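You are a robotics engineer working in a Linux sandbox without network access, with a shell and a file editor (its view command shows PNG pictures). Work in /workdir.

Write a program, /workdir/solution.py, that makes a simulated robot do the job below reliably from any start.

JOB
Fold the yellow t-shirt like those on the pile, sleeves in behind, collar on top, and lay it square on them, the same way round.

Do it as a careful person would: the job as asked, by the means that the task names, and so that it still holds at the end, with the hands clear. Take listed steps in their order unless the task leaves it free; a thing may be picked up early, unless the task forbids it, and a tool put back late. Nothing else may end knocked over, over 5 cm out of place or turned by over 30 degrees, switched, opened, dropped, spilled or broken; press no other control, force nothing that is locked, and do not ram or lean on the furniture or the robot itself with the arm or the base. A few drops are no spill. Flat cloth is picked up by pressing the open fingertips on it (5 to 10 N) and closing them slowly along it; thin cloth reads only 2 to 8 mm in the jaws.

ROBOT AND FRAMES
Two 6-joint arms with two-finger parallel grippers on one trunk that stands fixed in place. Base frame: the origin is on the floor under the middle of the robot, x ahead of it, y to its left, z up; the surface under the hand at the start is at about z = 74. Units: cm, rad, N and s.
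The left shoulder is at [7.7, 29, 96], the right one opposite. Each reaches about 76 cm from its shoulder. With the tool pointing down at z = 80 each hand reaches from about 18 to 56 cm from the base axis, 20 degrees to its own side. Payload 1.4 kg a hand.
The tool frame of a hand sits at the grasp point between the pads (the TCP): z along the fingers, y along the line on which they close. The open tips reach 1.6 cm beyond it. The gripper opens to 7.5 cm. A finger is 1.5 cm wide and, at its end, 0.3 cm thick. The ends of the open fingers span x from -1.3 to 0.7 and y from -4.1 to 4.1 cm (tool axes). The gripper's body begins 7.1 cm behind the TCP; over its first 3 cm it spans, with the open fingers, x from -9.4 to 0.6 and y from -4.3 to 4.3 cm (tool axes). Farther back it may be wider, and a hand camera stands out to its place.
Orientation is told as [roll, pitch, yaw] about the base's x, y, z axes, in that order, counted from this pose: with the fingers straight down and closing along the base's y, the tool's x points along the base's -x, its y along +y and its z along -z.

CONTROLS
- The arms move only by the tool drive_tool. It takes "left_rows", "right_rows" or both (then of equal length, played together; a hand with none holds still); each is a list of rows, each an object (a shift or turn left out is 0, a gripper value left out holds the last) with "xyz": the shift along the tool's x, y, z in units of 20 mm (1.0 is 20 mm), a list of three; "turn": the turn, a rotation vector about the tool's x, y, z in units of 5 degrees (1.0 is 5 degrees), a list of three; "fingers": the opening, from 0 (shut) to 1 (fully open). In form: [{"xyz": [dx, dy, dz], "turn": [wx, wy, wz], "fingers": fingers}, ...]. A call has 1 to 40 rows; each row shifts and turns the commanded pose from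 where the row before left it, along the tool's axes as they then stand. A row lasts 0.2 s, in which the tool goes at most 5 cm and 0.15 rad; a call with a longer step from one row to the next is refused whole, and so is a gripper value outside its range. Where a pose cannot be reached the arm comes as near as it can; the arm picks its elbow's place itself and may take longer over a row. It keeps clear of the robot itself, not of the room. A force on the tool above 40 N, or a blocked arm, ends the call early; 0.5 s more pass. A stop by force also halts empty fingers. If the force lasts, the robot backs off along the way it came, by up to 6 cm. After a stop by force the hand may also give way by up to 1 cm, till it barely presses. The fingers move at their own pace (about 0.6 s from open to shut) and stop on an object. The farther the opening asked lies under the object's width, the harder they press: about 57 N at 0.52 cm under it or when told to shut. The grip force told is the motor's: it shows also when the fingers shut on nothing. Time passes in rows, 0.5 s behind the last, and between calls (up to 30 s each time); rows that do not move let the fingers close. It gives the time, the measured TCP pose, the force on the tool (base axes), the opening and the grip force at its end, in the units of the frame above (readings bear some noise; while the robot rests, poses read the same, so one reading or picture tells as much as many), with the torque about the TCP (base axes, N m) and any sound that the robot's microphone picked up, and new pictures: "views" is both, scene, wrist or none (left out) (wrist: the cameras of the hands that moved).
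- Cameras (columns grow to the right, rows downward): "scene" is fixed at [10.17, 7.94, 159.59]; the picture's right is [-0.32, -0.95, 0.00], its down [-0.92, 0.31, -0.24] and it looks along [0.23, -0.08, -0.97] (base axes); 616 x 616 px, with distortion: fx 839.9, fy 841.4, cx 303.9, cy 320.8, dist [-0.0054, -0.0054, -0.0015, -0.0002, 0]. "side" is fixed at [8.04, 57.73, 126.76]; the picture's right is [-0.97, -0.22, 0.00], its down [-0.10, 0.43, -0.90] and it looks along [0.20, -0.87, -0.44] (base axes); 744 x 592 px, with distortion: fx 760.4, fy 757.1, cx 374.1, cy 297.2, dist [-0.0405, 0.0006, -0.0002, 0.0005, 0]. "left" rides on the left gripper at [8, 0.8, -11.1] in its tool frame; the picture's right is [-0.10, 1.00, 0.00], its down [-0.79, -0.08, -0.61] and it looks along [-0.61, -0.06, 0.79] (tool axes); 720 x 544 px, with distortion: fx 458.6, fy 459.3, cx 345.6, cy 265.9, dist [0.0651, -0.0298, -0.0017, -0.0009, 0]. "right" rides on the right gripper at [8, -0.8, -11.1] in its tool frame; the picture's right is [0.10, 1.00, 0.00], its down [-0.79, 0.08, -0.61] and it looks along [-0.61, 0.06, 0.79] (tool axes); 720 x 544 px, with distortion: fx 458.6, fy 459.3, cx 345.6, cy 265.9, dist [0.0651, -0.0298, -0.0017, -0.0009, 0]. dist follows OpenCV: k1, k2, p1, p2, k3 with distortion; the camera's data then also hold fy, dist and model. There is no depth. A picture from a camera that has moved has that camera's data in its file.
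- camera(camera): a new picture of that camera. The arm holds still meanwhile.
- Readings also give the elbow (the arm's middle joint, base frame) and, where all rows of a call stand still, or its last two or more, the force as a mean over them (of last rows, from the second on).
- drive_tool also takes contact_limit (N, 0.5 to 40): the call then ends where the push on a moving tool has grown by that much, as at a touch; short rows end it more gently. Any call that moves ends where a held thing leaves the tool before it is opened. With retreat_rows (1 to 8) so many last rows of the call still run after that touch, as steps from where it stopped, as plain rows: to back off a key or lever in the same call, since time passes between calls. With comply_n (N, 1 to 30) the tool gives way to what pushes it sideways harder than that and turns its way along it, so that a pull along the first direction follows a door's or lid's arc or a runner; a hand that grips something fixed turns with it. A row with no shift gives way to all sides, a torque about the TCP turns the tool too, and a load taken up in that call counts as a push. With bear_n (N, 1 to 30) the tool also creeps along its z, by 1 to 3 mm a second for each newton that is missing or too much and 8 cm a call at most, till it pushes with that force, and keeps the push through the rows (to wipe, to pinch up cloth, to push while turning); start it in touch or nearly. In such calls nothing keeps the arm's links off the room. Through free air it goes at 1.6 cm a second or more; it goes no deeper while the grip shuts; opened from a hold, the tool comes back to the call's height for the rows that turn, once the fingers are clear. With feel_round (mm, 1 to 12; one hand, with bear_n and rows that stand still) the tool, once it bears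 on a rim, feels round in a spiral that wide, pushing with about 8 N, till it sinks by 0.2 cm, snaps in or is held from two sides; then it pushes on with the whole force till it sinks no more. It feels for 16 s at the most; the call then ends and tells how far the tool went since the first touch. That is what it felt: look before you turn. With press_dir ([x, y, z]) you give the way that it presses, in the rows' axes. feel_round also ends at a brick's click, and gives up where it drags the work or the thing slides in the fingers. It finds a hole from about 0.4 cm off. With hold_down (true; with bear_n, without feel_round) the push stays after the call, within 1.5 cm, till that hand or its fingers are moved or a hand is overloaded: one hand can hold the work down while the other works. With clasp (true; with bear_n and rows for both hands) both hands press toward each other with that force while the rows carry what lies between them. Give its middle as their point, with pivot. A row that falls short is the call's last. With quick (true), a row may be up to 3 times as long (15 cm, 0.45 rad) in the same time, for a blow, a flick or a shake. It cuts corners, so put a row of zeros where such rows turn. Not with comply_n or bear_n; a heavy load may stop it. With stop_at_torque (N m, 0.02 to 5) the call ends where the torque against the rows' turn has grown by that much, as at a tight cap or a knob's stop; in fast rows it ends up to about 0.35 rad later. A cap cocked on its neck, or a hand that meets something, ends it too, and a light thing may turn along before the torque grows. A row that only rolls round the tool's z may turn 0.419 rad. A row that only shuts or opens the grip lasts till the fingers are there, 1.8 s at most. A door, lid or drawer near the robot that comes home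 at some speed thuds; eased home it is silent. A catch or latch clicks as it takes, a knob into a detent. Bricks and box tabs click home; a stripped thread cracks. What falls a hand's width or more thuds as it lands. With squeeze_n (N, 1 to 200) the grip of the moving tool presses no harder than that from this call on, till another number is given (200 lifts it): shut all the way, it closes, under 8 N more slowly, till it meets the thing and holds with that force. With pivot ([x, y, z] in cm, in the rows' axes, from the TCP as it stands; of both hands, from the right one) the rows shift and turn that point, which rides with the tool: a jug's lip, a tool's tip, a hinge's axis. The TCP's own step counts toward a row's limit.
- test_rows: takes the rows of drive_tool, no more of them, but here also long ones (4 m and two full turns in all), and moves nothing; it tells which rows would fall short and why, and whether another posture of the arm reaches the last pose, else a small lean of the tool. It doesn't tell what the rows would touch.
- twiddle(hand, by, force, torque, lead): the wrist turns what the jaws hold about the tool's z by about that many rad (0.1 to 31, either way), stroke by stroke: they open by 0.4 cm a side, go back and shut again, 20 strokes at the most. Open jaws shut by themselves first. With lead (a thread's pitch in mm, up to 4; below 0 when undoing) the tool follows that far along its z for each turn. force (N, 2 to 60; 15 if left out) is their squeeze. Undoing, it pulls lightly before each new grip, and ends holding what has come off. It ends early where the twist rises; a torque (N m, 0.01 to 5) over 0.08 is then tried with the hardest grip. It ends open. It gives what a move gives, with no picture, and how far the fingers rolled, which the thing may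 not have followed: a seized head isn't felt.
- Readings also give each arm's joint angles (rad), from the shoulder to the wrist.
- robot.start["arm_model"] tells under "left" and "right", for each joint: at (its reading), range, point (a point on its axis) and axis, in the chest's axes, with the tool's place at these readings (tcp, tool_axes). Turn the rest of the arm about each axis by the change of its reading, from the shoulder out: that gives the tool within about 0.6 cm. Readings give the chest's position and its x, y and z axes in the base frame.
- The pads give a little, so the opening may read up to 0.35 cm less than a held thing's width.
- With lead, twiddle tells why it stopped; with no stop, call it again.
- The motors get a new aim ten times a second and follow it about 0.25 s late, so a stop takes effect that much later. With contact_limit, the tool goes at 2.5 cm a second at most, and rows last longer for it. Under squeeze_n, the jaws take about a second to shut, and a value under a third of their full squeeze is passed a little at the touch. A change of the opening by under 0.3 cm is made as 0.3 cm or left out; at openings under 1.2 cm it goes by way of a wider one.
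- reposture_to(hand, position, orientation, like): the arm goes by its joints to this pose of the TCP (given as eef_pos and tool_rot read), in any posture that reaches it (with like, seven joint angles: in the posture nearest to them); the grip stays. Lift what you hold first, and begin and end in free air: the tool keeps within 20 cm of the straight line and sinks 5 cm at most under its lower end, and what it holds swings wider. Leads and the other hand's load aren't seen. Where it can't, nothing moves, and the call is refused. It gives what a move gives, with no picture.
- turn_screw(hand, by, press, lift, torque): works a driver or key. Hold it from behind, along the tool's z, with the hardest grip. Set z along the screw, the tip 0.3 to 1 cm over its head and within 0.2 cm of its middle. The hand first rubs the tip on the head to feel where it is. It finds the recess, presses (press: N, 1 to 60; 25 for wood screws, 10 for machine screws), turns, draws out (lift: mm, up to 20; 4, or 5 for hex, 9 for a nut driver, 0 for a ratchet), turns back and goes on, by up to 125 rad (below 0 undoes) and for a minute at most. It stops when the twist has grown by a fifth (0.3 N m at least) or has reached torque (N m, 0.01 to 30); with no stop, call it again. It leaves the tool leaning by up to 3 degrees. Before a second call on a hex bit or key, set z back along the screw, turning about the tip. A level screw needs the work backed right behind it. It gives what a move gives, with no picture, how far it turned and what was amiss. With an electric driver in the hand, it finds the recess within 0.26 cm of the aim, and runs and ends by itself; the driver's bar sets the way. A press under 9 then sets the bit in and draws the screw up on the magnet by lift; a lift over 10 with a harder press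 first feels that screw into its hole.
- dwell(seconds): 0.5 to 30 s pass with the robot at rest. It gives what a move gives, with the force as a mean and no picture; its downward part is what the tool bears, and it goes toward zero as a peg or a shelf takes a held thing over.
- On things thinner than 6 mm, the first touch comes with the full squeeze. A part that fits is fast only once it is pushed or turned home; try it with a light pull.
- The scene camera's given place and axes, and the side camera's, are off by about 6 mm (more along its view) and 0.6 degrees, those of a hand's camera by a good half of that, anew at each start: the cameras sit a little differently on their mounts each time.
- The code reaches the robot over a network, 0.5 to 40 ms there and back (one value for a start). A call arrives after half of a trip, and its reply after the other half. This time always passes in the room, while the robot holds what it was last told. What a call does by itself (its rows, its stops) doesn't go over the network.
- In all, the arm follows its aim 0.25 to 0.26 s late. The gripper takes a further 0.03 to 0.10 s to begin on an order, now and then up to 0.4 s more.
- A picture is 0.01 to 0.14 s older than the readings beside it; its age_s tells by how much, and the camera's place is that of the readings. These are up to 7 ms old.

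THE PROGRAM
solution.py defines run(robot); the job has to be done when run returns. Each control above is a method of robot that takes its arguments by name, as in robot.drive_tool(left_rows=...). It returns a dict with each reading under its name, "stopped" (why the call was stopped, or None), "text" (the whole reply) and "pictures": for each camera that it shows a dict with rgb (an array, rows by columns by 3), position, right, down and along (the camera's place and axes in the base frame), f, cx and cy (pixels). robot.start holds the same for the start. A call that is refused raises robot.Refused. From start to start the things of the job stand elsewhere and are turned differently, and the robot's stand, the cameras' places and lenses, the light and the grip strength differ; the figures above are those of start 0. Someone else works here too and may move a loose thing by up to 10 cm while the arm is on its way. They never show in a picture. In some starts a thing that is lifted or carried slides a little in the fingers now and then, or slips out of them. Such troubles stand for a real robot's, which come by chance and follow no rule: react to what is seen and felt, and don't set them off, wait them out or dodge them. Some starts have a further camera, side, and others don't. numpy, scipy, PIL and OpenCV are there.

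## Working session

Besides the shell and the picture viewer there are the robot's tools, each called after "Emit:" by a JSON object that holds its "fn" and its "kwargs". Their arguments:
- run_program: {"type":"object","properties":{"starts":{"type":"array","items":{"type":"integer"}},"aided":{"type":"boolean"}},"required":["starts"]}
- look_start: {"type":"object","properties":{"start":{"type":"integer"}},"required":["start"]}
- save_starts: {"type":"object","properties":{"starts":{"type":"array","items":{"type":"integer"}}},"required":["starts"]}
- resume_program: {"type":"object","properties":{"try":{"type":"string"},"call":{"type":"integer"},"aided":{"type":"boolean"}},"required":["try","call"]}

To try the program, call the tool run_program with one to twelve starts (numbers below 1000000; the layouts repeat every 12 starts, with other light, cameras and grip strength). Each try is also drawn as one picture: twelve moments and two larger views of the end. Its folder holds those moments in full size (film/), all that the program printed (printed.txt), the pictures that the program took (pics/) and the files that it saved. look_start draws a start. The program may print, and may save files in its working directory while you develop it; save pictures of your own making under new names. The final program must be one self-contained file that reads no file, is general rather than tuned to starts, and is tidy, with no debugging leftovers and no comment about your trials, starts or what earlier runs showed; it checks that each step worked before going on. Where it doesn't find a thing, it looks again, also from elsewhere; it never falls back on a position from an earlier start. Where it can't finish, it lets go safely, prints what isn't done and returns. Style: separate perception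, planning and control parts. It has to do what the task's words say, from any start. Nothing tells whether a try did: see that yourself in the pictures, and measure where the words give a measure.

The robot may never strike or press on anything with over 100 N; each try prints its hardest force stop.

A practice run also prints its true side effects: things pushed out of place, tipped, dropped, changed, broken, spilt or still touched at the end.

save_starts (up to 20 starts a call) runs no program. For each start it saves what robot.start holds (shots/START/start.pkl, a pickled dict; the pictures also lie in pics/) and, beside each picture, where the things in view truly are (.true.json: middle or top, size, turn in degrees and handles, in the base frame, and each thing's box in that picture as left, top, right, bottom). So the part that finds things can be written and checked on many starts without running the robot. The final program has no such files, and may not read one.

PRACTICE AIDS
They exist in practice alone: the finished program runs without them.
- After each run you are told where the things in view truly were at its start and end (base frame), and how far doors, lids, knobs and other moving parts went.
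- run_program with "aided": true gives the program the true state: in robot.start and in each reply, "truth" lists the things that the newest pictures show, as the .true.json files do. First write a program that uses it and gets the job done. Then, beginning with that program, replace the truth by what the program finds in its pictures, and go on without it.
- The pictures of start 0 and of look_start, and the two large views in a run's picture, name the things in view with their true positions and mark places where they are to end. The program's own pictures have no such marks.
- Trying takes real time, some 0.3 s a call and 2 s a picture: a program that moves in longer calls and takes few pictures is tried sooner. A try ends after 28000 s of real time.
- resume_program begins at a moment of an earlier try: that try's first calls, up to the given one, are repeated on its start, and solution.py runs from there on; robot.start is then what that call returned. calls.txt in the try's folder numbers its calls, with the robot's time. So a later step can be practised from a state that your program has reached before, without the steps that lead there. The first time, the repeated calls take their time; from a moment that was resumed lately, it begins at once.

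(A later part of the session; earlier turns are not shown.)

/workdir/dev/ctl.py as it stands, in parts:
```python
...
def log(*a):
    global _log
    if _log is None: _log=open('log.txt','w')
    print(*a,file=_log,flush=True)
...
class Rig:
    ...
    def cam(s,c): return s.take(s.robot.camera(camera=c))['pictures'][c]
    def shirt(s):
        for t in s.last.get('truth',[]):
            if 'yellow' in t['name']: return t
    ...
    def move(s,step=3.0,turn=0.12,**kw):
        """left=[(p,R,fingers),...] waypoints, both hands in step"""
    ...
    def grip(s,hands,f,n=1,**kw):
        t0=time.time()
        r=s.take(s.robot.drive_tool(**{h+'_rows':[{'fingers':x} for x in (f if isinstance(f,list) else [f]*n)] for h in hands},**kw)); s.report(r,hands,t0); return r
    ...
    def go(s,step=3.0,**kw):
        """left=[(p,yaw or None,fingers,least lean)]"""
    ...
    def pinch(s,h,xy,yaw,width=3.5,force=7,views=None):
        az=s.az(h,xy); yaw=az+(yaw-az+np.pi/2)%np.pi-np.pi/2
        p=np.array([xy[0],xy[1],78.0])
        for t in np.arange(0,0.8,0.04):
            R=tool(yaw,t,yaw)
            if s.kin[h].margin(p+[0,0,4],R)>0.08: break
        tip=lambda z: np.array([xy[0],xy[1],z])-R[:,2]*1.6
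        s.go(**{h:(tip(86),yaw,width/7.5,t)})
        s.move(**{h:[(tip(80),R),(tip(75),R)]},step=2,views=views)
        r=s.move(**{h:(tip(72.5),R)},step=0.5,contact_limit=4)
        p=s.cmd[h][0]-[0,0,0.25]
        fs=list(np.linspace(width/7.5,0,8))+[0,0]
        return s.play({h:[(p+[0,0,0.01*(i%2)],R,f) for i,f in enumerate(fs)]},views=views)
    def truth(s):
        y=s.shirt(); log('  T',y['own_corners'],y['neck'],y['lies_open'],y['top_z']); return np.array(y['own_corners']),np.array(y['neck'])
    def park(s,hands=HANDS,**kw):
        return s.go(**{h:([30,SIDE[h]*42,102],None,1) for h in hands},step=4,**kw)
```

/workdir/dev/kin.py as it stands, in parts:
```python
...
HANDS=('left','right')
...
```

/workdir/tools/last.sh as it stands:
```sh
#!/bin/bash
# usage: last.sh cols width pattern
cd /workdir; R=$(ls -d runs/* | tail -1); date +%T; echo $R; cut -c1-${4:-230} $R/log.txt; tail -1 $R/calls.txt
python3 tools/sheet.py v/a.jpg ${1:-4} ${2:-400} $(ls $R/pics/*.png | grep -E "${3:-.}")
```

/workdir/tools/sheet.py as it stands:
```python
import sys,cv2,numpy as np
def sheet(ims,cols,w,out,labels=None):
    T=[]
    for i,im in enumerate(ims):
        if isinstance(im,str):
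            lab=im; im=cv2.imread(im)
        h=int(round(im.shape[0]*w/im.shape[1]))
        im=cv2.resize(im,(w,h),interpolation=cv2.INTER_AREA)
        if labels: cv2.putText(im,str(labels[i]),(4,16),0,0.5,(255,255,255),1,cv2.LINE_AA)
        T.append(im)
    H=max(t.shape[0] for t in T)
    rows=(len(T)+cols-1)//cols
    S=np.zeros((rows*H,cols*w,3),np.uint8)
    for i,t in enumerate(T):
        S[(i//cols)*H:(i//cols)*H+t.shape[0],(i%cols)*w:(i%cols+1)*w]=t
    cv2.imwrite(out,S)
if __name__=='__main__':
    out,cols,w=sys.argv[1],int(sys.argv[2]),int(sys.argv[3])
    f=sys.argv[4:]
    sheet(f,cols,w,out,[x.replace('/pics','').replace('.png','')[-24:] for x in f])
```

```bash
cd /workdir; tools/last.sh 4 400
```

```text
05:01:06
runs/009_start0
resumed /workdir/runs/008_start0/cmd.jsonl
t=76.7 (7.6s) r:[ 42.54 -12.06  79.93] err[ 0.54 -0.06 -0.07] [-0.1 -0.7 -0.1] F[ 2.2  1.1 -0.5] w4.54   0.41
t=80.2 (3.3s) r:[ 30.12 -42.06 101.62] err[ 0.12 -0.06 -0.38] [ 0.1 -0.8 -0.6] F[ 0.5  0.  -1.3] w4.54   0.41
  T [[41.3, -14.1, 74.2], [41.7, -0.5, 74.2], [49.5, 26.0, 74.1], [37.8, 15.5, 74.1]] [49.1, 21.4, 74.3] 0.41 77.4
t=83.5 (2.4s) l:[48.32 25.94 87.26] err[-0.48  0.64 -0.34] [ 0.7  0.1 -0.1] F[-3.4  0.   0.3] w3.47   0.41
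t=85.3 (2.8s) l:[47.98 25.82 76.64] err[-0.82  0.52  0.04] [ 0.7  1.3 -0.1] F[-1.2 -0.2  0.5] w3.47   0.41
t=86.8 (6.5s) l:[48.12 25.79 75.8 ] err[-0.68  0.49  1.7 ] [ 0.8  1.1 -0.2] F[1.3 1.2 2.4] w3.47 stopped in row 5 (left hand): the force on the tool changed by as much  0.41
t=95.2 (36.8s) l:[48.05 25.62 75.72] err[-0.53  0.18  0.08] [0.2 1.  0.1] F[-1.   1.1  3.6] w0.24   0.4
t=101.2 (27.0s) l:[ 38.49 -19.78 123.5 ] err[ 0.49  0.22 -1.5 ] [2.4 2.8 1. ] F[-2.3  2.5 -2.4] w0.24   0.14
  T [[47.9, -24.3, 77.7], [37.2, -22.1, 90.7], [40.5, -21.1, 122.1], [35.9, -20.5, 77.9]] [43.7, -16.1, 99.3] 0.14 123.1
t=107.3 (28.1s) l:[43.11 30.93 79.72] err[ 1.11 -1.07 -0.28] [-0.7 -0.6 -0.9] F[ 0.2 -0.5  0.5] w0.24   0.44
  T [[50.8, -4.2, 74.2], [37.9, 3.9, 75.2], [44.6, 30.9, 78.6], [33.5, -3.6, 74.1]] [43.9, 15.0, 74.2] 0.44 79.5
t=111.1 (18.0s) r:[50.68 -3.92 87.86] err[ 0.44 -0.41  0.31] [ 0.2 -0.3 -1.1] F[-5.  -3.3 -1.5] w3.54   0.44
t=112.9 (9.0s) r:[50.88 -3.9  77.12] err[ 0.64 -0.39  0.57] [ 0.2 -0.4 -0.3] F[-0.1 -0.3  1.8] w3.54   0.44
t=114.5 (6.9s) r:[51.08 -3.68 76.08] err[ 0.84 -0.17  2.03] [ 0.5 -1.  -0.2] F[2.  1.4 4.4] w3.54 stopped in row 5 (right hand): the force on the tool changed by as muc  0.44
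t=118.4 (18.7s) r:[51.39 -3.59 75.98] err[0.97 0.03 0.08] [ 0.3 -1.5 -0.4] F[-5.  -2.1  1.9] w0.31   0.44
  T [[51.4, -3.9, 74.1], [37.9, 3.9, 75.2], [44.7, 30.9, 78.5], [33.5, -3.6, 74.1]] [43.9, 15.0, 74.2] 0.44 79.4
t=121.0 (12.7s) l:[ 42.03  21.71 104.76] err[ 0.03 -0.29 -0.24] [-1.4 -0.7 -0.1] F[ 0.6 -0.9 -2.2] w0.24 r:[ 41.63 -17.77 104.39] err[-0.37  0.23 -0.61] [ 0.4 -0.2 -1.4] F[2.9 1.7 2.4] w0.31   0.23
  T [[41.5, -17.7, 102.6], [44.0, -4.0, 86.3], [43.6, 21.4, 103.5], [35.5, -9.2, 77.3]] [39.7, 12.4, 85.4] 0.23 104.6
t=122.9 (8.3s) l:[ 41.92  23.21 104.83] err[-0.08 -3.79 -0.17] [-3.6 -0.3  0.4] F[-1.7 -1.8 -1.3] w0.24 r:[ 41.72 -19.2  104.49] err[-0.21  3.75 -0.39] [ 2.7 -0.6 -1.2] F[-2.8  1.4 -2.1] w0.31 stopped in row 7 (left hand): the for
  T [[41.6, -19.0, 102.7], [43.6, -3.8, 88.1], [43.5, 22.7, 103.6], [36.4, -9.4, 79.0]] [39.2, 12.6, 86.4] 0.23 104.7
45 123.0 s camera
```

View /workdir/v/a.jpg

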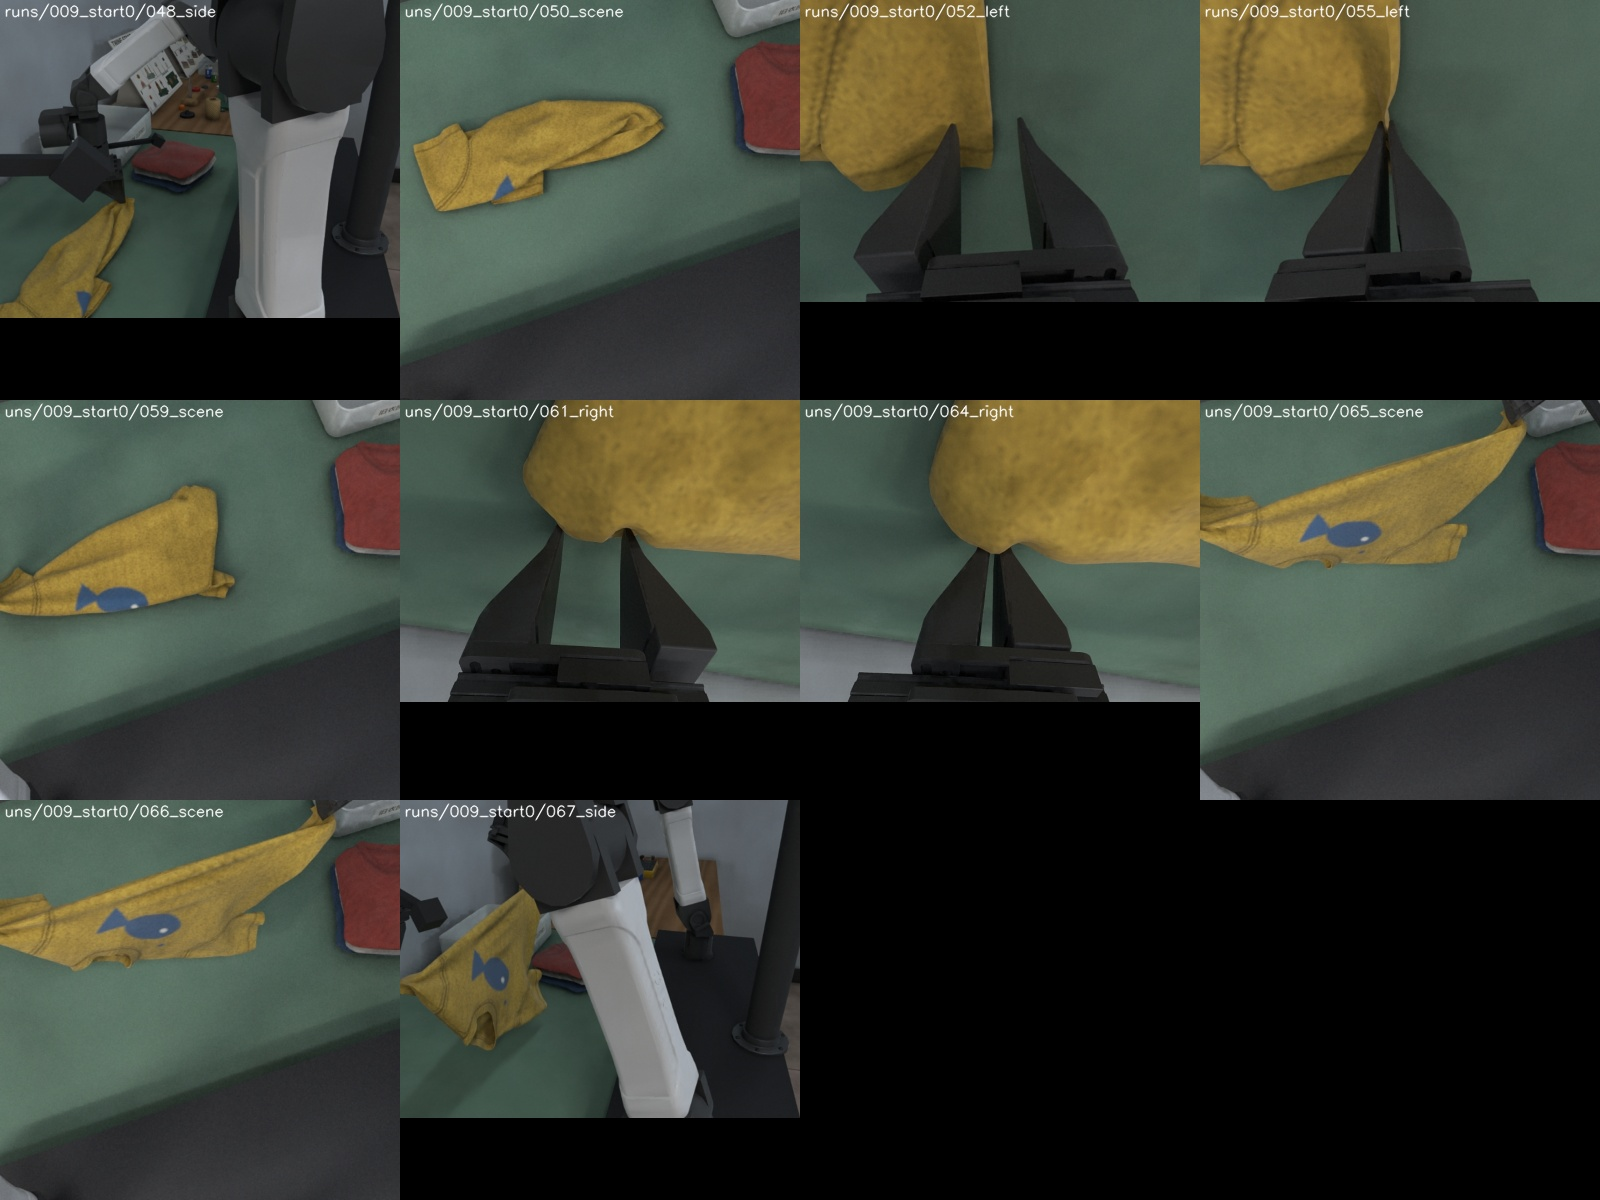

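```bash
cd /workdir; cat > solution.py <<'E'
import sys; sys.path.insert(0,'/workdir/dev')
from ctl import *
def run(robot):
    g=Rig(robot)
    g.go(left=[([55,28,106],None),([53,28,100],None),([42,28,88],None),([28,28,78],None)],right=[([55,-14,106],None),([53,-14,100],None),([42,-14,88],None),([28,-14,78],None)],step=3); g.truth()
    g.grip(['left'],0.6); g.go(left=[([27,30,88],None),([30,42,102],None)],step=4,views='scene'); C,N=g.truth()
    g.pinch('left',C[1][:2]+[-0.8,0],0,views='wrist'); g.truth()
    g.go(left=([42,11,100],None),right=([38,-10,100],None),step=4)
    g.go(left=([42,11,120],None),right=([42,-10,120],None),step=4,views='both'); g.truth()
    (pl,Rl),(pr,Rr)=g.cmd['left'],g.cmd['right']
    g.move(left=(pl+[0,4,0],Rl),right=(pr-[0,4,0],Rr),step=0.5,contact_limit=5,views='scene'); g.truth(); g.cam('side')
E
```

```text
(no output)
```

Emit:
{"fn": "resume_program", "kwargs": {"try": "009_start0", "call": 45, "aided": true}}

```text
start 0: the program ran to its end; ended at 160 s after 11 calls; force stops 0; side effects: given tee is still touched; picture: runs/010_start0/film.png
truly, at the start (base frame, cm): yellow t-shirt middle [37.7, 0.4, 76.2], its own corners (two of the hem, then the upper outer ends) [[34.4, -6.0, 75.7], [33.4, -3.0, 74.1], [39.1, -2.1, 74.1], [28.6, 7.7, 74.1]], the middle of its top edge [40.2, 3.3, 74.4], 23% lying open; folded red t-shirt middle [37.9, -35.3, 79.1], turned -109.0 degrees; folded white t-shirt middle [37.4, -36.0, 77.0], turned -108.0 degrees; folded blue t-shirt middle [38.0, -35.6, 75.0], turned -110.0 degrees
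truly, at the end (base frame, cm): yellow t-shirt middle [41.3, -0.6, 100.8], its own corners (two of the hem, then the upper outer ends) [[41.9, -11.4, 118.4], [43.2, 11.7, 118.5], [42.6, 13.8, 88.7], [36.1, -15.5, 90.3]], the middle of its top edge [44.0, 0.3, 82.5], 16% lying open
```

```bash
cd /workdir; tools/last.sh 4 400
```

```text
05:08:47
runs/010_start0
resumed /workdir/runs/009_start0/cmd.jsonl
t=128.4 (24.3s) l:[27.47 27.75 77.75] err[-0.53 -0.25 -0.25] [-1.7  1.5  0.5] F[ 1.5 -1.3 -0.8] w0.24 r:[ 27.58 -13.88  77.51] err[-0.42  0.12 -0.49] [ 0.8  1.2 -1.4] F[ 1.1  2.9 -1.3] w0.31   0.52
  T [[27.4, -14.3, 75.7], [39.9, 1.3, 75.4], [29.0, 27.5, 76.5], [47.1, -4.7, 74.1]] [39.4, 17.6, 74.6] 0.52 78.0
t=129.9 (8.4s) l:[27.89 28.02 77.63] err[-0.08  0.03 -0.36] [-0.  -0.3  0.3] F[ 0.3 -0.3 -0.6] w4.45   0.54
t=132.4 (15.9s) l:[ 29.86  42.09 101.47] err[-0.14  0.09 -0.53] [ 0.7 -1.1 -0.5] F[ 0.3  0.4 -1.2] w4.45   0.54
  T [[27.7, -14.5, 75.6], [40.1, 0.6, 75.4], [28.3, 24.9, 75.1], [47.5, -4.8, 74.1]] [39.0, 17.0, 74.6] 0.54 77.9
t=136.2 (17.7s) l:[39.57  0.52 87.5 ] err[ 0.27 -0.08 -0.1 ] [-0.7 -1.4 -0.4] F[-3.4  1.4 -0.6] w3.47   0.54
t=137.9 (8.4s) l:[38.99  0.98 76.7 ] err[-0.31  0.38  0.1 ] [ 0.3 -0.2 -0.1] F[ 0.  -0.5  0.8] w3.47   0.54
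t=139.1 (6.5s) l:[39.03  0.81 76.36] err[-0.27  0.21  2.26] [ 0.1 -0.2 -0.1] F[ 3.9 -2.2  4. ] w3.47 stopped in row 3 (left hand): the force on the tool changed by as much  0.54
t=153.0 (68.5s) l:[39.19  0.71 76.31] err[-0.11  0.11  0.19] [ 0.2 -0.3 -0.2] F[-2.8  1.8  2.3] w0.26   0.54
  T [[27.7, -14.5, 75.6], [40.6, 2.0, 74.3], [28.3, 24.9, 75.1], [47.8, -4.2, 74.1]] [38.9, 17.2, 74.3] 0.54 77.9
t=155.2 (10.1s) l:[41.65 10.99 99.82] err[-0.35 -0.01 -0.18] [0.  0.1 1.9] F[ 3.7 -2.3  2.1] w0.24 r:[38.05 -9.81 99.28] err[ 0.05  0.19 -0.72] [ 1.2 -1.1 -0.9] F[-0.5  1.5  0.2] w0.31   0.33
t=157.4 (11.6s) l:[ 41.21  10.96 119.57] err[-0.79 -0.04 -0.43] [ 0.5  0.9 -0.1] F[ 1.8 -0.6  2.3] w0.24 r:[ 41.37 -10.27 119.15] err[-0.63 -0.27 -0.85] [-0.4  1.6 -0.8] F[1.5 2.4 2.4] w0.31   0.17
  T [[41.9, -9.7, 117.5], [43.2, 10.3, 117.6], [44.4, 13.6, 87.4], [35.4, -14.5, 89.4]] [43.1, 0.1, 81.3] 0.17 119.2
t=159.8 (10.0s) l:[ 41.43  12.74 120.34] err[-0.31 -2.25  0.48] [-3.9 -0.  -2.2] F[-1.9 -2.3 -3.7] w0.24 r:[ 41.42 -12.18 119.99] err[-0.3   1.94  0.37] [4.  0.4 1.5] F[-1.9  2.1 -3.1] w0.31 stopped in row 8 (left hand): the force
  T [[41.9, -11.4, 118.4], [43.2, 11.7, 118.5], [42.4, 14.1, 88.8], [36.0, -15.5, 90.4]] [44.1, 0.4, 82.5] 0.16 120.1
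56 159.8 s camera
```

View /workdir/v/a.jpg

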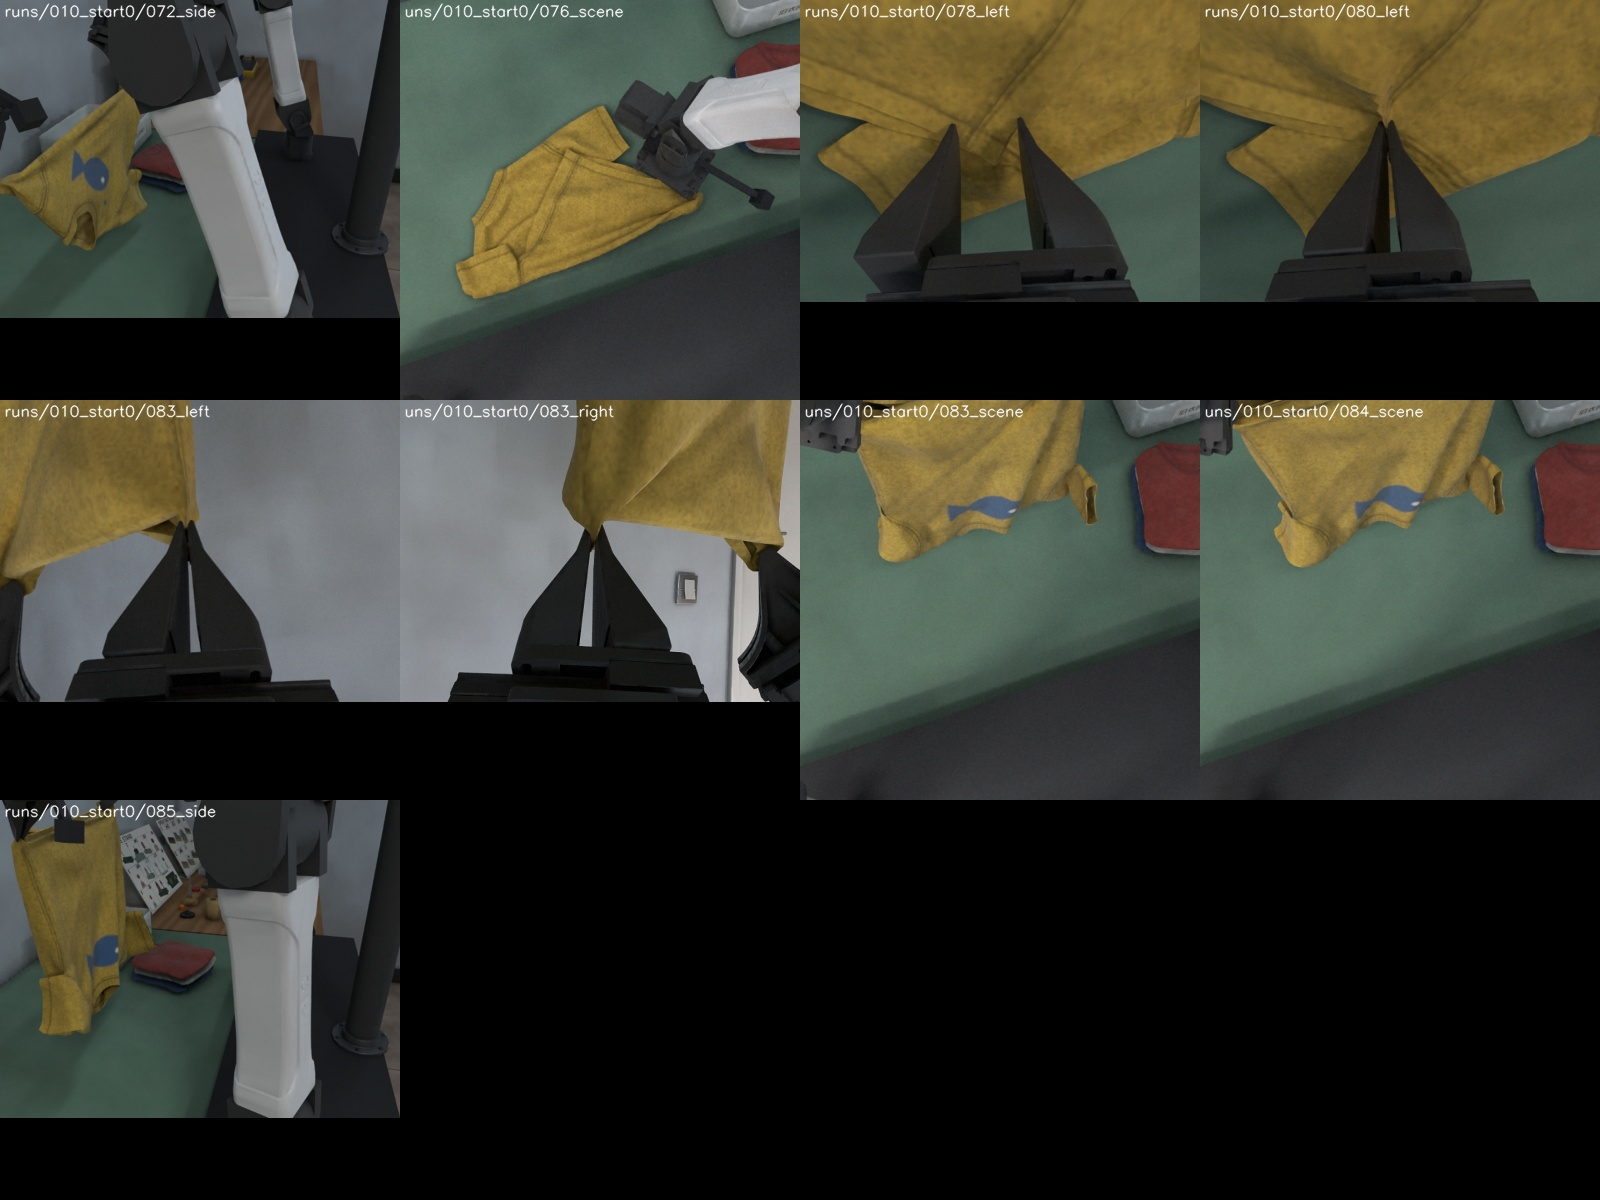

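```bash
cd /workdir; cat > solution.py <<'E'
import sys; sys.path.insert(0,'/workdir/dev')
from ctl import *
def run(robot):
    g=Rig(robot)
    P=[(62,117),(62,110),(52,96),(38,82),(30,78),(24,77)]
    g.go(left=[([x,17.5,z],None) for x,z in P],right=[([x,-6.5,z],None) for x,z in P],step=3); g.truth()
    g.grip(HANDS,0.5)
    g.go(left=[([22,20,88],None),([28,45,102],None)],right=[([22,-9,88],None),([28,-45,102],None)],step=4,views='scene'); g.truth(); g.cam('side')
    g.go(left=([35,20,102],0,1),right=([35,-10,102],0,1),views='wrist')
E
```

```text
(no output)
```

Emit:
{"fn": "resume_program", "kwargs": {"try": "010_start0", "call": 56, "aided": true}}

```text
start 0: the program ran to its end; ended at 176 s after 5 calls; force stops 0; side effects: none; picture: runs/011_start0/film.png
truly, at the start (base frame, cm): yellow t-shirt middle [37.7, 0.4, 76.2], its own corners (two of the hem, then the upper outer ends) [[34.4, -6.0, 75.7], [33.4, -3.0, 74.1], [39.1, -2.1, 74.1], [28.6, 7.7, 74.1]], the middle of its top edge [40.2, 3.3, 74.4], 23% lying open; folded red t-shirt middle [37.9, -35.3, 79.1], turned -109.0 degrees; folded white t-shirt middle [37.4, -36.0, 77.0], turned -108.0 degrees; folded blue t-shirt middle [38.0, -35.6, 75.0], turned -110.0 degrees
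truly, at the end (base frame, cm): yellow t-shirt middle [38.3, 4.9, 74.7], its own corners (two of the hem, then the upper outer ends) [[24.6, -6.1, 75.0], [22.8, 16.8, 76.2], [47.7, 24.0, 74.7], [43.8, -10.5, 74.1]], the middle of its top edge [55.5, 6.6, 76.1], 77% lying open; folded red t-shirt middle [37.9, -35.3, 79.1], turned -109.0 degrees; folded white t-shirt middle [37.4, -36.0, 77.0], turned -108.0 degrees; folded blue t-shirt middle [38.0, -35.6, 75.0], turned -110.0 degrees
```

```bash
cd /workdir; tools/last.sh 3 600 'scene|left|right'
```

```text
05:13:47
runs/011_start0
resumed /workdir/runs/010_start0/cmd.jsonl
t=167.7 (36.5s) l:[23.99 16.98 77.16] err[-0.01 -0.52  0.16] [-2.6  0.4  2.2] F[ 1.2 -3.8 -0.5] w0.24 r:[24.05 -5.28 77.06] err[0.05 1.22 0.06] [ 3.5  0.3 -1.4] F[ 0.9  5.  -0.8] w0.31   0.74
  T [[24.1, -5.6, 75.1], [25.3, 17.0, 75.3], [47.7, 24.0, 74.7], [43.8, -10.5, 74.1]] [55.5, 6.6, 76.1] 0.74 78.1
t=168.8 (6.4s) l:[23.9  17.91 77.2 ] err[-0.1   0.41  0.2 ] [ 1.2 -0.3 -0.3] F[ 1.2 -1.5 -1.4] w3.74 r:[23.76 -6.5  77.09] err[-0.27 -0.62  0.06] [-1.6  0.2 -0.4] F[ 2.2  2.2 -1.9] w3.71   0.76
t=173.2 (10.0s) l:[ 28.07  44.94 103.06] err[ 0.07 -0.06  1.06] [ 2.5 -0.2 -1.5] F[-1.4 -0.7 -1.7] w3.74 r:[ 27.89 -45.03 103.6 ] err[-0.11 -0.03  1.6 ] [-2.9 -0.   0.8] F[-2.   0.6 -0.8] w3.71   0.77
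  T [[24.6, -6.1, 75.0], [22.8, 16.8, 76.2], [47.7, 24.0, 74.7], [43.8, -10.5, 74.1]] [55.5, 6.6, 76.1] 0.77 78.1
t=176.2 (3.5s) l:[ 35.1   19.94 102.47] err[ 0.1  -0.06  0.47] [ 0.5 -0.6 -0.4] F[-2.8 -0.1 -1.9] w7.5 r:[ 35.24  -9.93 102.34] err[0.24 0.07 0.34] [-0.5 -0.1  0.3] F[-1.9 -0.9 -2.2] w7.5   0.77
61 176.2 s drive_tool
```

View /workdir/v/a.jpg

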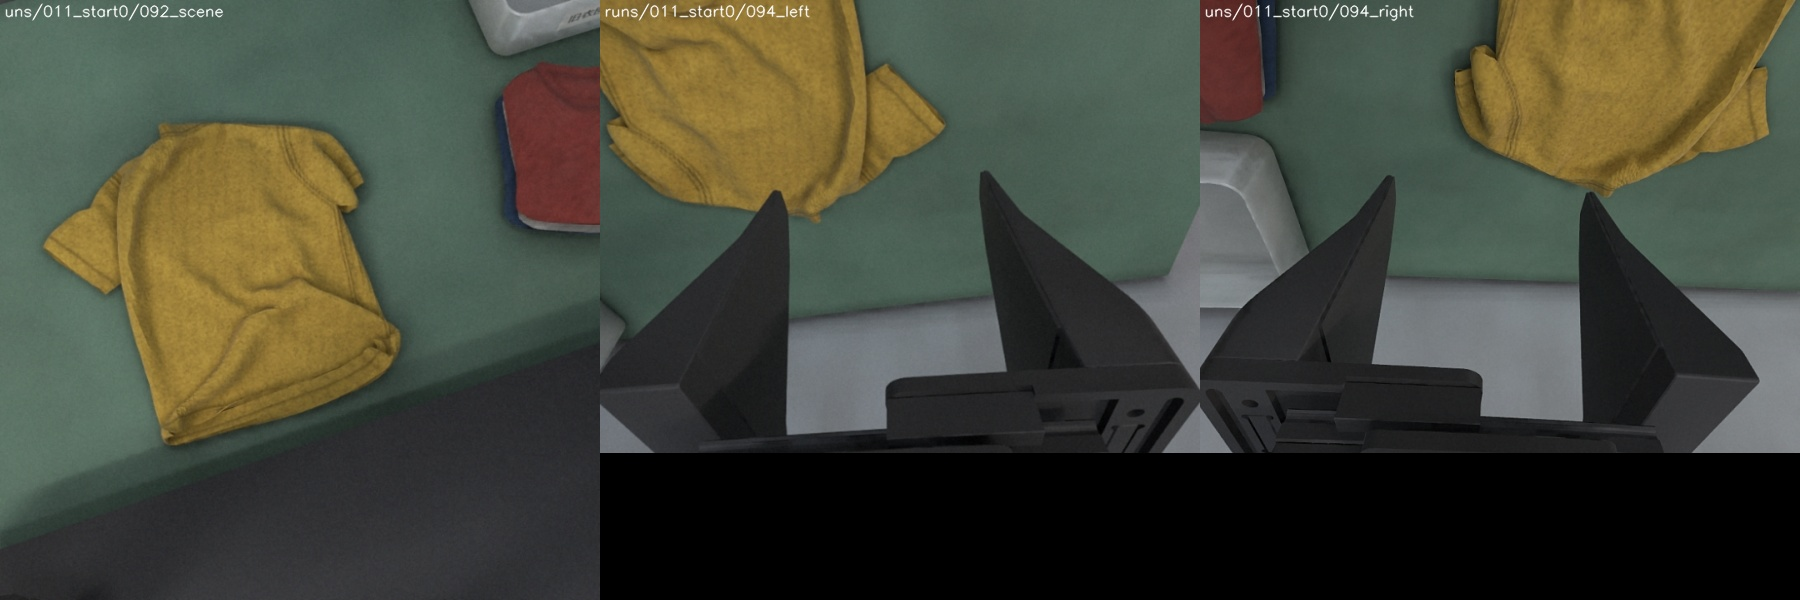

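```bash
cd /workdir; python3 - <<'E'
s=open('/workdir/dev/ctl.py').read()
s=s.replace("(p+[0,0,0.01*(i%2)],R,f)","(p+[0,0,0.06*(i%2)],R,f)")
open('/workdir/dev/ctl.py','w').write(s)
E
cat > solution.py <<'E'
import sys; sys.path.insert(0,'/workdir/dev')
from ctl import *
def run(robot):
    g=Rig(robot); log('begin',time.strftime('%T'))
    g.park(views='scene'); c=np.array(g.shirt()['centre'])
    g.pinch('right',c[:2],0.5,views='wrist')
    g.go(right=[([c[0],c[1],100],None),([42,15,122],None),([43,26,118],None)],step=4); g.truth()
    g.go(right=[([44,25,108],None),([44,5,88],None),([42,-8,80],None)],step=4,views='scene'); g.truth()
    log('end',time.strftime('%T'))
E
```

```text
(no output)
```

Emit:
{"fn": "run_program", "kwargs": {"starts": [1,2,3,8], "aided": true}}

```text
start 1: the program ran to its end; ended at 22 s after 7 calls; force stops 0; side effects: given tee is still touched; picture: runs/012_start1/film.png
truly, at the start (base frame, cm): yellow t-shirt middle [38.3, 8.4, 76.2], its own corners (two of the hem, then the upper outer ends) [[33.2, 3.2, 75.7], [33.1, 6.4, 74.1], [38.9, 5.5, 74.1], [31.7, 18.0, 74.1]], the middle of its top edge [41.5, 10.4, 74.4], 23% lying open; folded red t-shirt middle [33.9, -22.0, 79.1], turned -93.0 degrees; folded white t-shirt middle [33.8, -22.7, 77.0], turned -92.0 degrees; folded blue t-shirt middle [34.3, -22.1, 75.0], turned -95.0 degrees
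truly, at the end (base frame, cm): yellow t-shirt middle [44.2, 7.9, 75.8], its own corners (two of the hem, then the upper outer ends) [[37.6, -10.3, 74.2], [43.1, 3.4, 74.1], [50.4, 16.4, 74.1], [39.6, 12.1, 74.1]], the middle of its top edge [44.5, 20.3, 74.5], 37% lying open; folded red t-shirt middle [33.9, -22.0, 79.1], turned -93.0 degrees; folded blue t-shirt middle [34.3, -22.1, 75.0], turned -95.0 degrees; folded white t-shirt middle [33.8, -22.7, 77.0], turned -92.0 degrees; clothes basket middle [68.8, -31.5, 78.2], turned -90.0 degrees

start 2: the program ran to its end; ended at 26 s after 7 calls; force stops 0; side effects: given tee is still touched; picture: runs/012_start2/film.png
truly, at the start (base frame, cm): yellow t-shirt middle [36.7, 1.5, 76.2], its own corners (two of the hem, then the upper outer ends) [[32.2, -4.2, 75.7], [31.8, -1.0, 74.1], [37.6, -1.3, 74.1], [29.4, 10.5, 74.1]], the middle of its top edge [39.8, 3.7, 74.4], 23% lying open; folded red t-shirt middle [31.5, -24.2, 79.1], turned -86.0 degrees; folded white t-shirt middle [31.4, -24.6, 77.0], turned -85.0 degrees; folded blue t-shirt middle [32.0, -24.2, 75.0], turned -88.0 degrees
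truly, at the end (base frame, cm): yellow t-shirt middle [44.1, 8.6, 75.9], its own corners (two of the hem, then the upper outer ends) [[41.3, -4.9, 74.2], [46.9, 3.7, 74.2], [50.2, 15.0, 74.1], [39.9, 10.6, 74.1]], the middle of its top edge [43.0, 20.5, 74.5], 36% lying open; folded red t-shirt middle [31.5, -24.2, 79.1], turned -86.0 degrees; folded blue t-shirt middle [32.0, -24.2, 75.0], turned -88.0 degrees; folded white t-shirt middle [31.4, -24.6, 77.0], turned -85.0 degrees

start 3: the program ran to its end; ended at 23 s after 7 calls; force stops 0; side effects: given tee is still touched; picture: runs/012_start3/film.png
truly, at the start (base frame, cm): yellow t-shirt middle [43.5, 0.5, 76.2], its own corners (two of the hem, then the upper outer ends) [[36.8, -2.3, 75.7], [38.0, 0.7, 74.1], [43.0, -2.4, 74.1], [41.3, 11.9, 74.1]], the middle of its top edge [47.3, 1.0, 74.4], 23% lying open; folded red t-shirt middle [40.1, -31.5, 79.1], turned -122.0 degrees; folded white t-shirt middle [39.2, -32.0, 77.0], turned -120.0 degrees; folded blue t-shirt middle [39.9, -31.6, 75.0], turned -123.0 degrees
truly, at the end (base frame, cm): yellow t-shirt middle [43.6, 6.7, 75.8], its own corners (two of the hem, then the upper outer ends) [[39.4, -4.9, 74.1], [42.6, 4.2, 75.0], [46.4, 14.6, 74.1], [38.4, 4.9, 74.1]], the middle of its top edge [45.1, 20.8, 75.8], 35% lying open; folded red t-shirt middle [40.1, -31.5, 79.1], turned -122.0 degrees; folded white t-shirt middle [39.2, -32.0, 77.0], turned -120.0 degrees; folded blue t-shirt middle [39.9, -31.6, 75.0], turned -123.0 degrees

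start 8: the program ran to its end; ended at 21 s after 7 calls; force stops 0; side effects: given tee is still touched; picture: runs/012_start8/film.png
truly, at the start (base frame, cm): yellow t-shirt middle [40.1, 8.4, 76.2], its own corners (two of the hem, then the upper outer ends) [[35.5, 2.8, 75.7], [35.2, 5.9, 74.1], [41.0, 5.6, 74.1], [32.8, 17.4, 74.1]], the middle of its top edge [43.2, 10.6, 74.4], 23% lying open; folded red t-shirt middle [47.6, -25.7, 79.1], turned -97.0 degrees; folded white t-shirt middle [47.4, -26.4, 77.0], turned -96.0 degrees; folded blue t-shirt middle [47.9, -25.8, 75.0], turned -99.0 degrees
truly, at the end (base frame, cm): yellow t-shirt middle [43.0, 6.5, 75.6], its own corners (two of the hem, then the upper outer ends) [[35.8, -9.2, 74.2], [41.5, 0.3, 74.1], [51.9, 21.6, 74.7], [42.4, 11.1, 74.1]], the middle of its top edge [42.3, 21.2, 74.5], 41% lying open; folded red t-shirt middle [47.6, -25.7, 79.1], turned -97.0 degrees; folded white t-shirt middle [47.4, -26.4, 77.0], turned -96.0 degrees; folded blue t-shirt middle [47.9, -25.8, 75.0], turned -99.0 degrees; clothes basket middle [73.8, -36.5, 78.2], turned -90.0 degrees
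```

```bash
cd /workdir; for R in $(ls -d runs/* | tail -4); do grep -E 'begin|end|  T' $R/log.txt; done; cut -c1-150 $R/log.txt;  python3 tools/sheet.py v/a.jpg 4 400 $(for R in $(ls -d runs/* | tail -4); do ls $R/pics/*scene.png | tail -1; done)
```

```text
begin 05:16:03
  T [[42.1, 23.9, 106.4], [39.3, 25.2, 102.8], [48.4, 25.0, 88.2], [37.3, 30.4, 92.2]] [42.6, 32.2, 90.8] 0.14 119.1
  T [[37.6, -10.3, 74.2], [43.1, 3.4, 74.1], [50.4, 16.4, 74.1], [39.6, 12.1, 74.1]] [44.5, 20.3, 74.5] 0.37 79.3
end 05:17:58
begin 05:16:03
  T [[41.3, 25.0, 107.9], [44.5, 24.3, 104.2], [49.5, 27.1, 90.3], [37.0, 26.2, 93.9]] [41.1, 31.8, 92.2] 0.15 120.6
  T [[41.3, -4.9, 74.2], [46.9, 3.7, 74.2], [50.2, 15.0, 74.1], [39.9, 10.6, 74.1]] [43.0, 20.5, 74.5] 0.36 79.6
end 05:18:14
begin 05:16:02
  T [[44.6, 23.3, 110.4], [40.6, 24.2, 105.9], [45.7, 25.4, 91.9], [37.8, 22.0, 96.5]] [41.1, 31.2, 94.9] 0.12 121.9
  T [[39.4, -4.9, 74.1], [42.6, 4.2, 75.0], [46.4, 14.6, 74.1], [38.4, 4.9, 74.1]] [45.1, 20.8, 75.8] 0.35 79.7
end 05:17:47
begin 05:16:01
  T [[42.1, 24.5, 106.3], [42.3, 23.7, 103.4], [50.9, 31.9, 88.2], [40.4, 26.1, 90.9]] [41.6, 31.1, 90.0] 0.13 118.8
  T [[35.8, -9.2, 74.2], [41.5, 0.3, 74.1], [51.9, 21.6, 74.7], [42.4, 11.1, 74.1]] [42.3, 21.2, 74.5] 0.41 79.5
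end 05:17:43
begin 05:16:01
t=2.6 (2.8s) l:[ 30.07  41.98 101.88] err[ 0.07 -0.02 -0.12] [0.2 0.1 0.4] F[-0.4  0.3 -1.5] w7.49 r:[ 29.78 -41.85 102.07] err[-0.22  0.15  0.07] [-0
t=6.8 (2.6s) r:[39.76  8.42 87.68] err[-0.01  0.2   0.13] [ 0.6  0.1 -0.4] F[-3.3 -3.2 -0.1] w3.51   0.23
t=8.4 (7.2s) r:[39.38  8.09 77.13] err[-0.39 -0.13  0.58] [-0.2  0.9  0.6] F[-0.9 -0.6  7.5] w3.51   0.23
t=9.5 (9.3s) r:[39.39  8.07 77.13] err[-0.38 -0.15  3.08] [-0.1  0.8  0.8] F[ 0.3 -0.2  7.1] w3.51 stopped in row 3 (right hand): the force on the too
t=12.3 (26.7s) r:[39.34  8.06 77.1 ] err[-0.43 -0.16  0.16] [-0.1  0.9  0.7] F[0.4 0.1 4.3] w0.34   0.23
t=16.6 (26.0s) r:[ 43.01  25.64 116.58] err[ 0.01 -0.36 -1.42] [-2.5  3.1 -0.1] F[-3.2 -4.2 -2.9] w0.31   0.13
  T [[42.1, 24.5, 106.3], [42.3, 23.7, 103.4], [50.9, 31.9, 88.2], [40.4, 26.1, 90.9]] [41.6, 31.1, 90.0] 0.13 118.8
t=21.2 (26.7s) r:[41.36 -8.36 79.69] err[-0.64 -0.36 -0.31] [-1.   2.1  0.5] F[ 3.3  2.7 -0.7] w0.31   0.41
  T [[35.8, -9.2, 74.2], [41.5, 0.3, 74.1], [51.9, 21.6, 74.7], [42.4, 11.1, 74.1]] [42.3, 21.2, 74.5] 0.41 79.5
end 05:17:43
```

View /workdir/v/a.jpg

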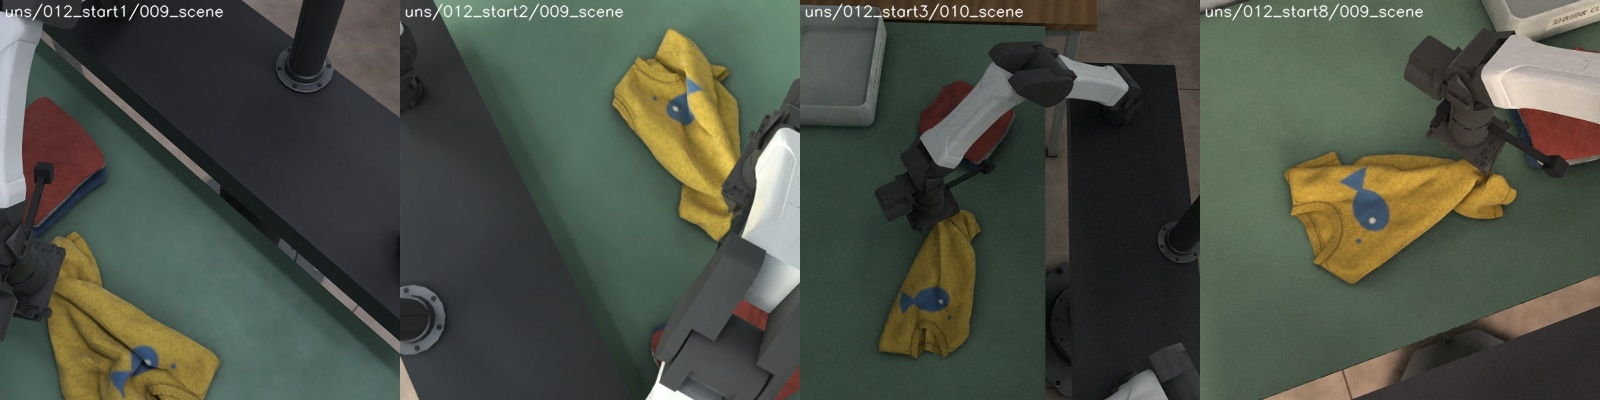

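```bash
cd /workdir; cat > solution.py <<'E'
import sys; sys.path.insert(0,'/workdir/dev')
from ctl import *
def run(robot):
    g=Rig(robot); C,N=g.truth()
    g.go(left=([35,40,100],None),right=([30,-5,95],None),step=4)
    g.pinch('right',[23.8,16.6],0.8,views='wrist')
    g.pinch('left',[47.3,23.3],0.6,views='wrist'); g.truth()
    g.go(left=[([47,23,90],None),([45,22,112],None),([56,22,116],None)],right=[([26,12,90],None),([42,-6,112],None),([58,-7,116],None)],step=4,views='both'); g.truth(); g.cam('side')
    P=[(60,108),(50,95),(38,83),(30,78),(25,77.5)]
    g.go(left=[([x-4,22.5,z],None) for x,z in P],right=[([x+2,-7,z],None) for x,z in P],step=4); g.truth()
    g.grip(HANDS,0.4)
    g.go(left=[([21,24,88],None),([28,45,100],None)],right=[([26,-9,88],None),([28,-45,100],None)],step=4,views='scene'); g.truth(); g.cam('side')
E
```

```text
(no output)
```

Emit:
{"fn": "resume_program", "kwargs": {"try": "011_start0", "call": 61, "aided": true}}

```text
start 0: the program ran to its end; ended at 215 s after 15 calls; force stops 0; side effects: none; picture: runs/013_start0/film.png
truly, at the start (base frame, cm): yellow t-shirt middle [37.7, 0.4, 76.2], its own corners (two of the hem, then the upper outer ends) [[34.4, -6.0, 75.7], [33.4, -3.0, 74.1], [39.1, -2.1, 74.1], [28.6, 7.7, 74.1]], the middle of its top edge [40.2, 3.3, 74.4], 23% lying open; folded red t-shirt middle [37.9, -35.3, 79.1], turned -109.0 degrees; folded white t-shirt middle [37.4, -36.0, 77.0], turned -108.0 degrees; folded blue t-shirt middle [38.0, -35.6, 75.0], turned -110.0 degrees
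truly, at the end (base frame, cm): yellow t-shirt middle [37.8, 9.1, 74.8], its own corners (two of the hem, then the upper outer ends) [[41.9, -1.6, 74.5], [26.6, -3.9, 74.2], [19.3, 23.4, 75.7], [59.6, 8.6, 74.7]], the middle of its top edge [41.4, 24.1, 74.2], 75% lying open; folded red t-shirt middle [37.9, -35.3, 79.1], turned -109.0 degrees; folded white t-shirt middle [37.4, -36.0, 77.0], turned -108.0 degrees; folded blue t-shirt middle [38.0, -35.6, 75.0], turned -110.0 degrees
```

```bash
cd /workdir; tools/last.sh 5 360 . 130 | grep -v ^t=.*err.*F.*w3.5
```

```text
05:24:40
runs/013_start0
resumed /workdir/runs/011_start0/cmd.jsonl
  T [[24.6, -6.1, 75.0], [22.8, 16.8, 76.2], [47.7, 24.0, 74.7], [43.8, -10.5, 74.1]] [55.5, 6.6, 76.1] 0.77 78.1
t=178.7 (1.8s) l:[ 34.7   39.86 100.71] err[-0.3  -0.14  0.71] [0.8 0.2 0.5] F[-2.4 -0.5 -1.2] w7.5 r:[29.92 -4.91 95.27] err[-0.0
t=188.9 (28.6s) r:[23.88 16.19 76.69] err[ 0.13 -0.06 -0.15] [-0.7 -0.   0.2] F[2.3 4.1 1.4] w0.26   0.78
t=203.8 (63.2s) l:[47.44 23.24 75.7 ] err[ 0.13 -0.08  0.08] [ 0.3 -0.1 -0.1] F[2.7 1.2 4.4] w0.29   0.78
  T [[24.3, -5.3, 75.0], [22.9, 16.5, 74.8], [47.8, 23.8, 75.1], [43.8, -10.5, 74.1]] [55.4, 6.8, 76.0] 0.78 78.0
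t=206.0 (17.5s) l:[47.62 22.62 89.92] err[ -8.38   0.62 -26.08] [ 8.2 53.6  1.1] F[-1.3  0.7 -0.2] w0.29 r:[25.55 11.26 88.4 ] err
  T [[25.1, -1.6, 75.0], [23.7, 11.4, 83.8], [48.3, 22.7, 89.2], [45.2, -9.8, 74.1]] [56.2, 10.4, 74.8] 0.67 89.5
t=212.9 (34.0s) l:[20.72 22.97 77.46] err[-0.28  0.47 -0.04] [-1.5  0.5 -0.3] F[ 1.8 -3.1 -0.7] w0.31 r:[27.99 -4.63 77.61] err[0.
  T [[41.9, -1.6, 74.5], [27.0, -4.1, 74.3], [21.7, 23.1, 76.7], [59.6, 8.6, 74.7]] [41.4, 24.1, 74.2] 0.73 79.1
t=213.9 (5.3s) l:[20.57 23.38 77.49] err[-0.43  0.88 -0.01] [ 0.3  0.5 -1. ] F[ 1.1 -0.2  0.5] w2.99 r:[28.33 -5.1  77.54] err[ 0.
t=214.9 (5.5s) l:[20.48 23.68 80.18] err[ -7.52 -21.32 -19.82] [ -0.4   2.7 -61.2] F[ 0.3  0.2 -1.1] w2.99 r:[27.56 -6.86 82.34] e
  T [[41.9, -1.6, 74.5], [26.6, -3.9, 74.2], [19.3, 23.4, 75.7], [59.6, 8.6, 74.7]] [41.4, 24.1, 74.2] 0.75 79.1
76 214.9 s camera
```

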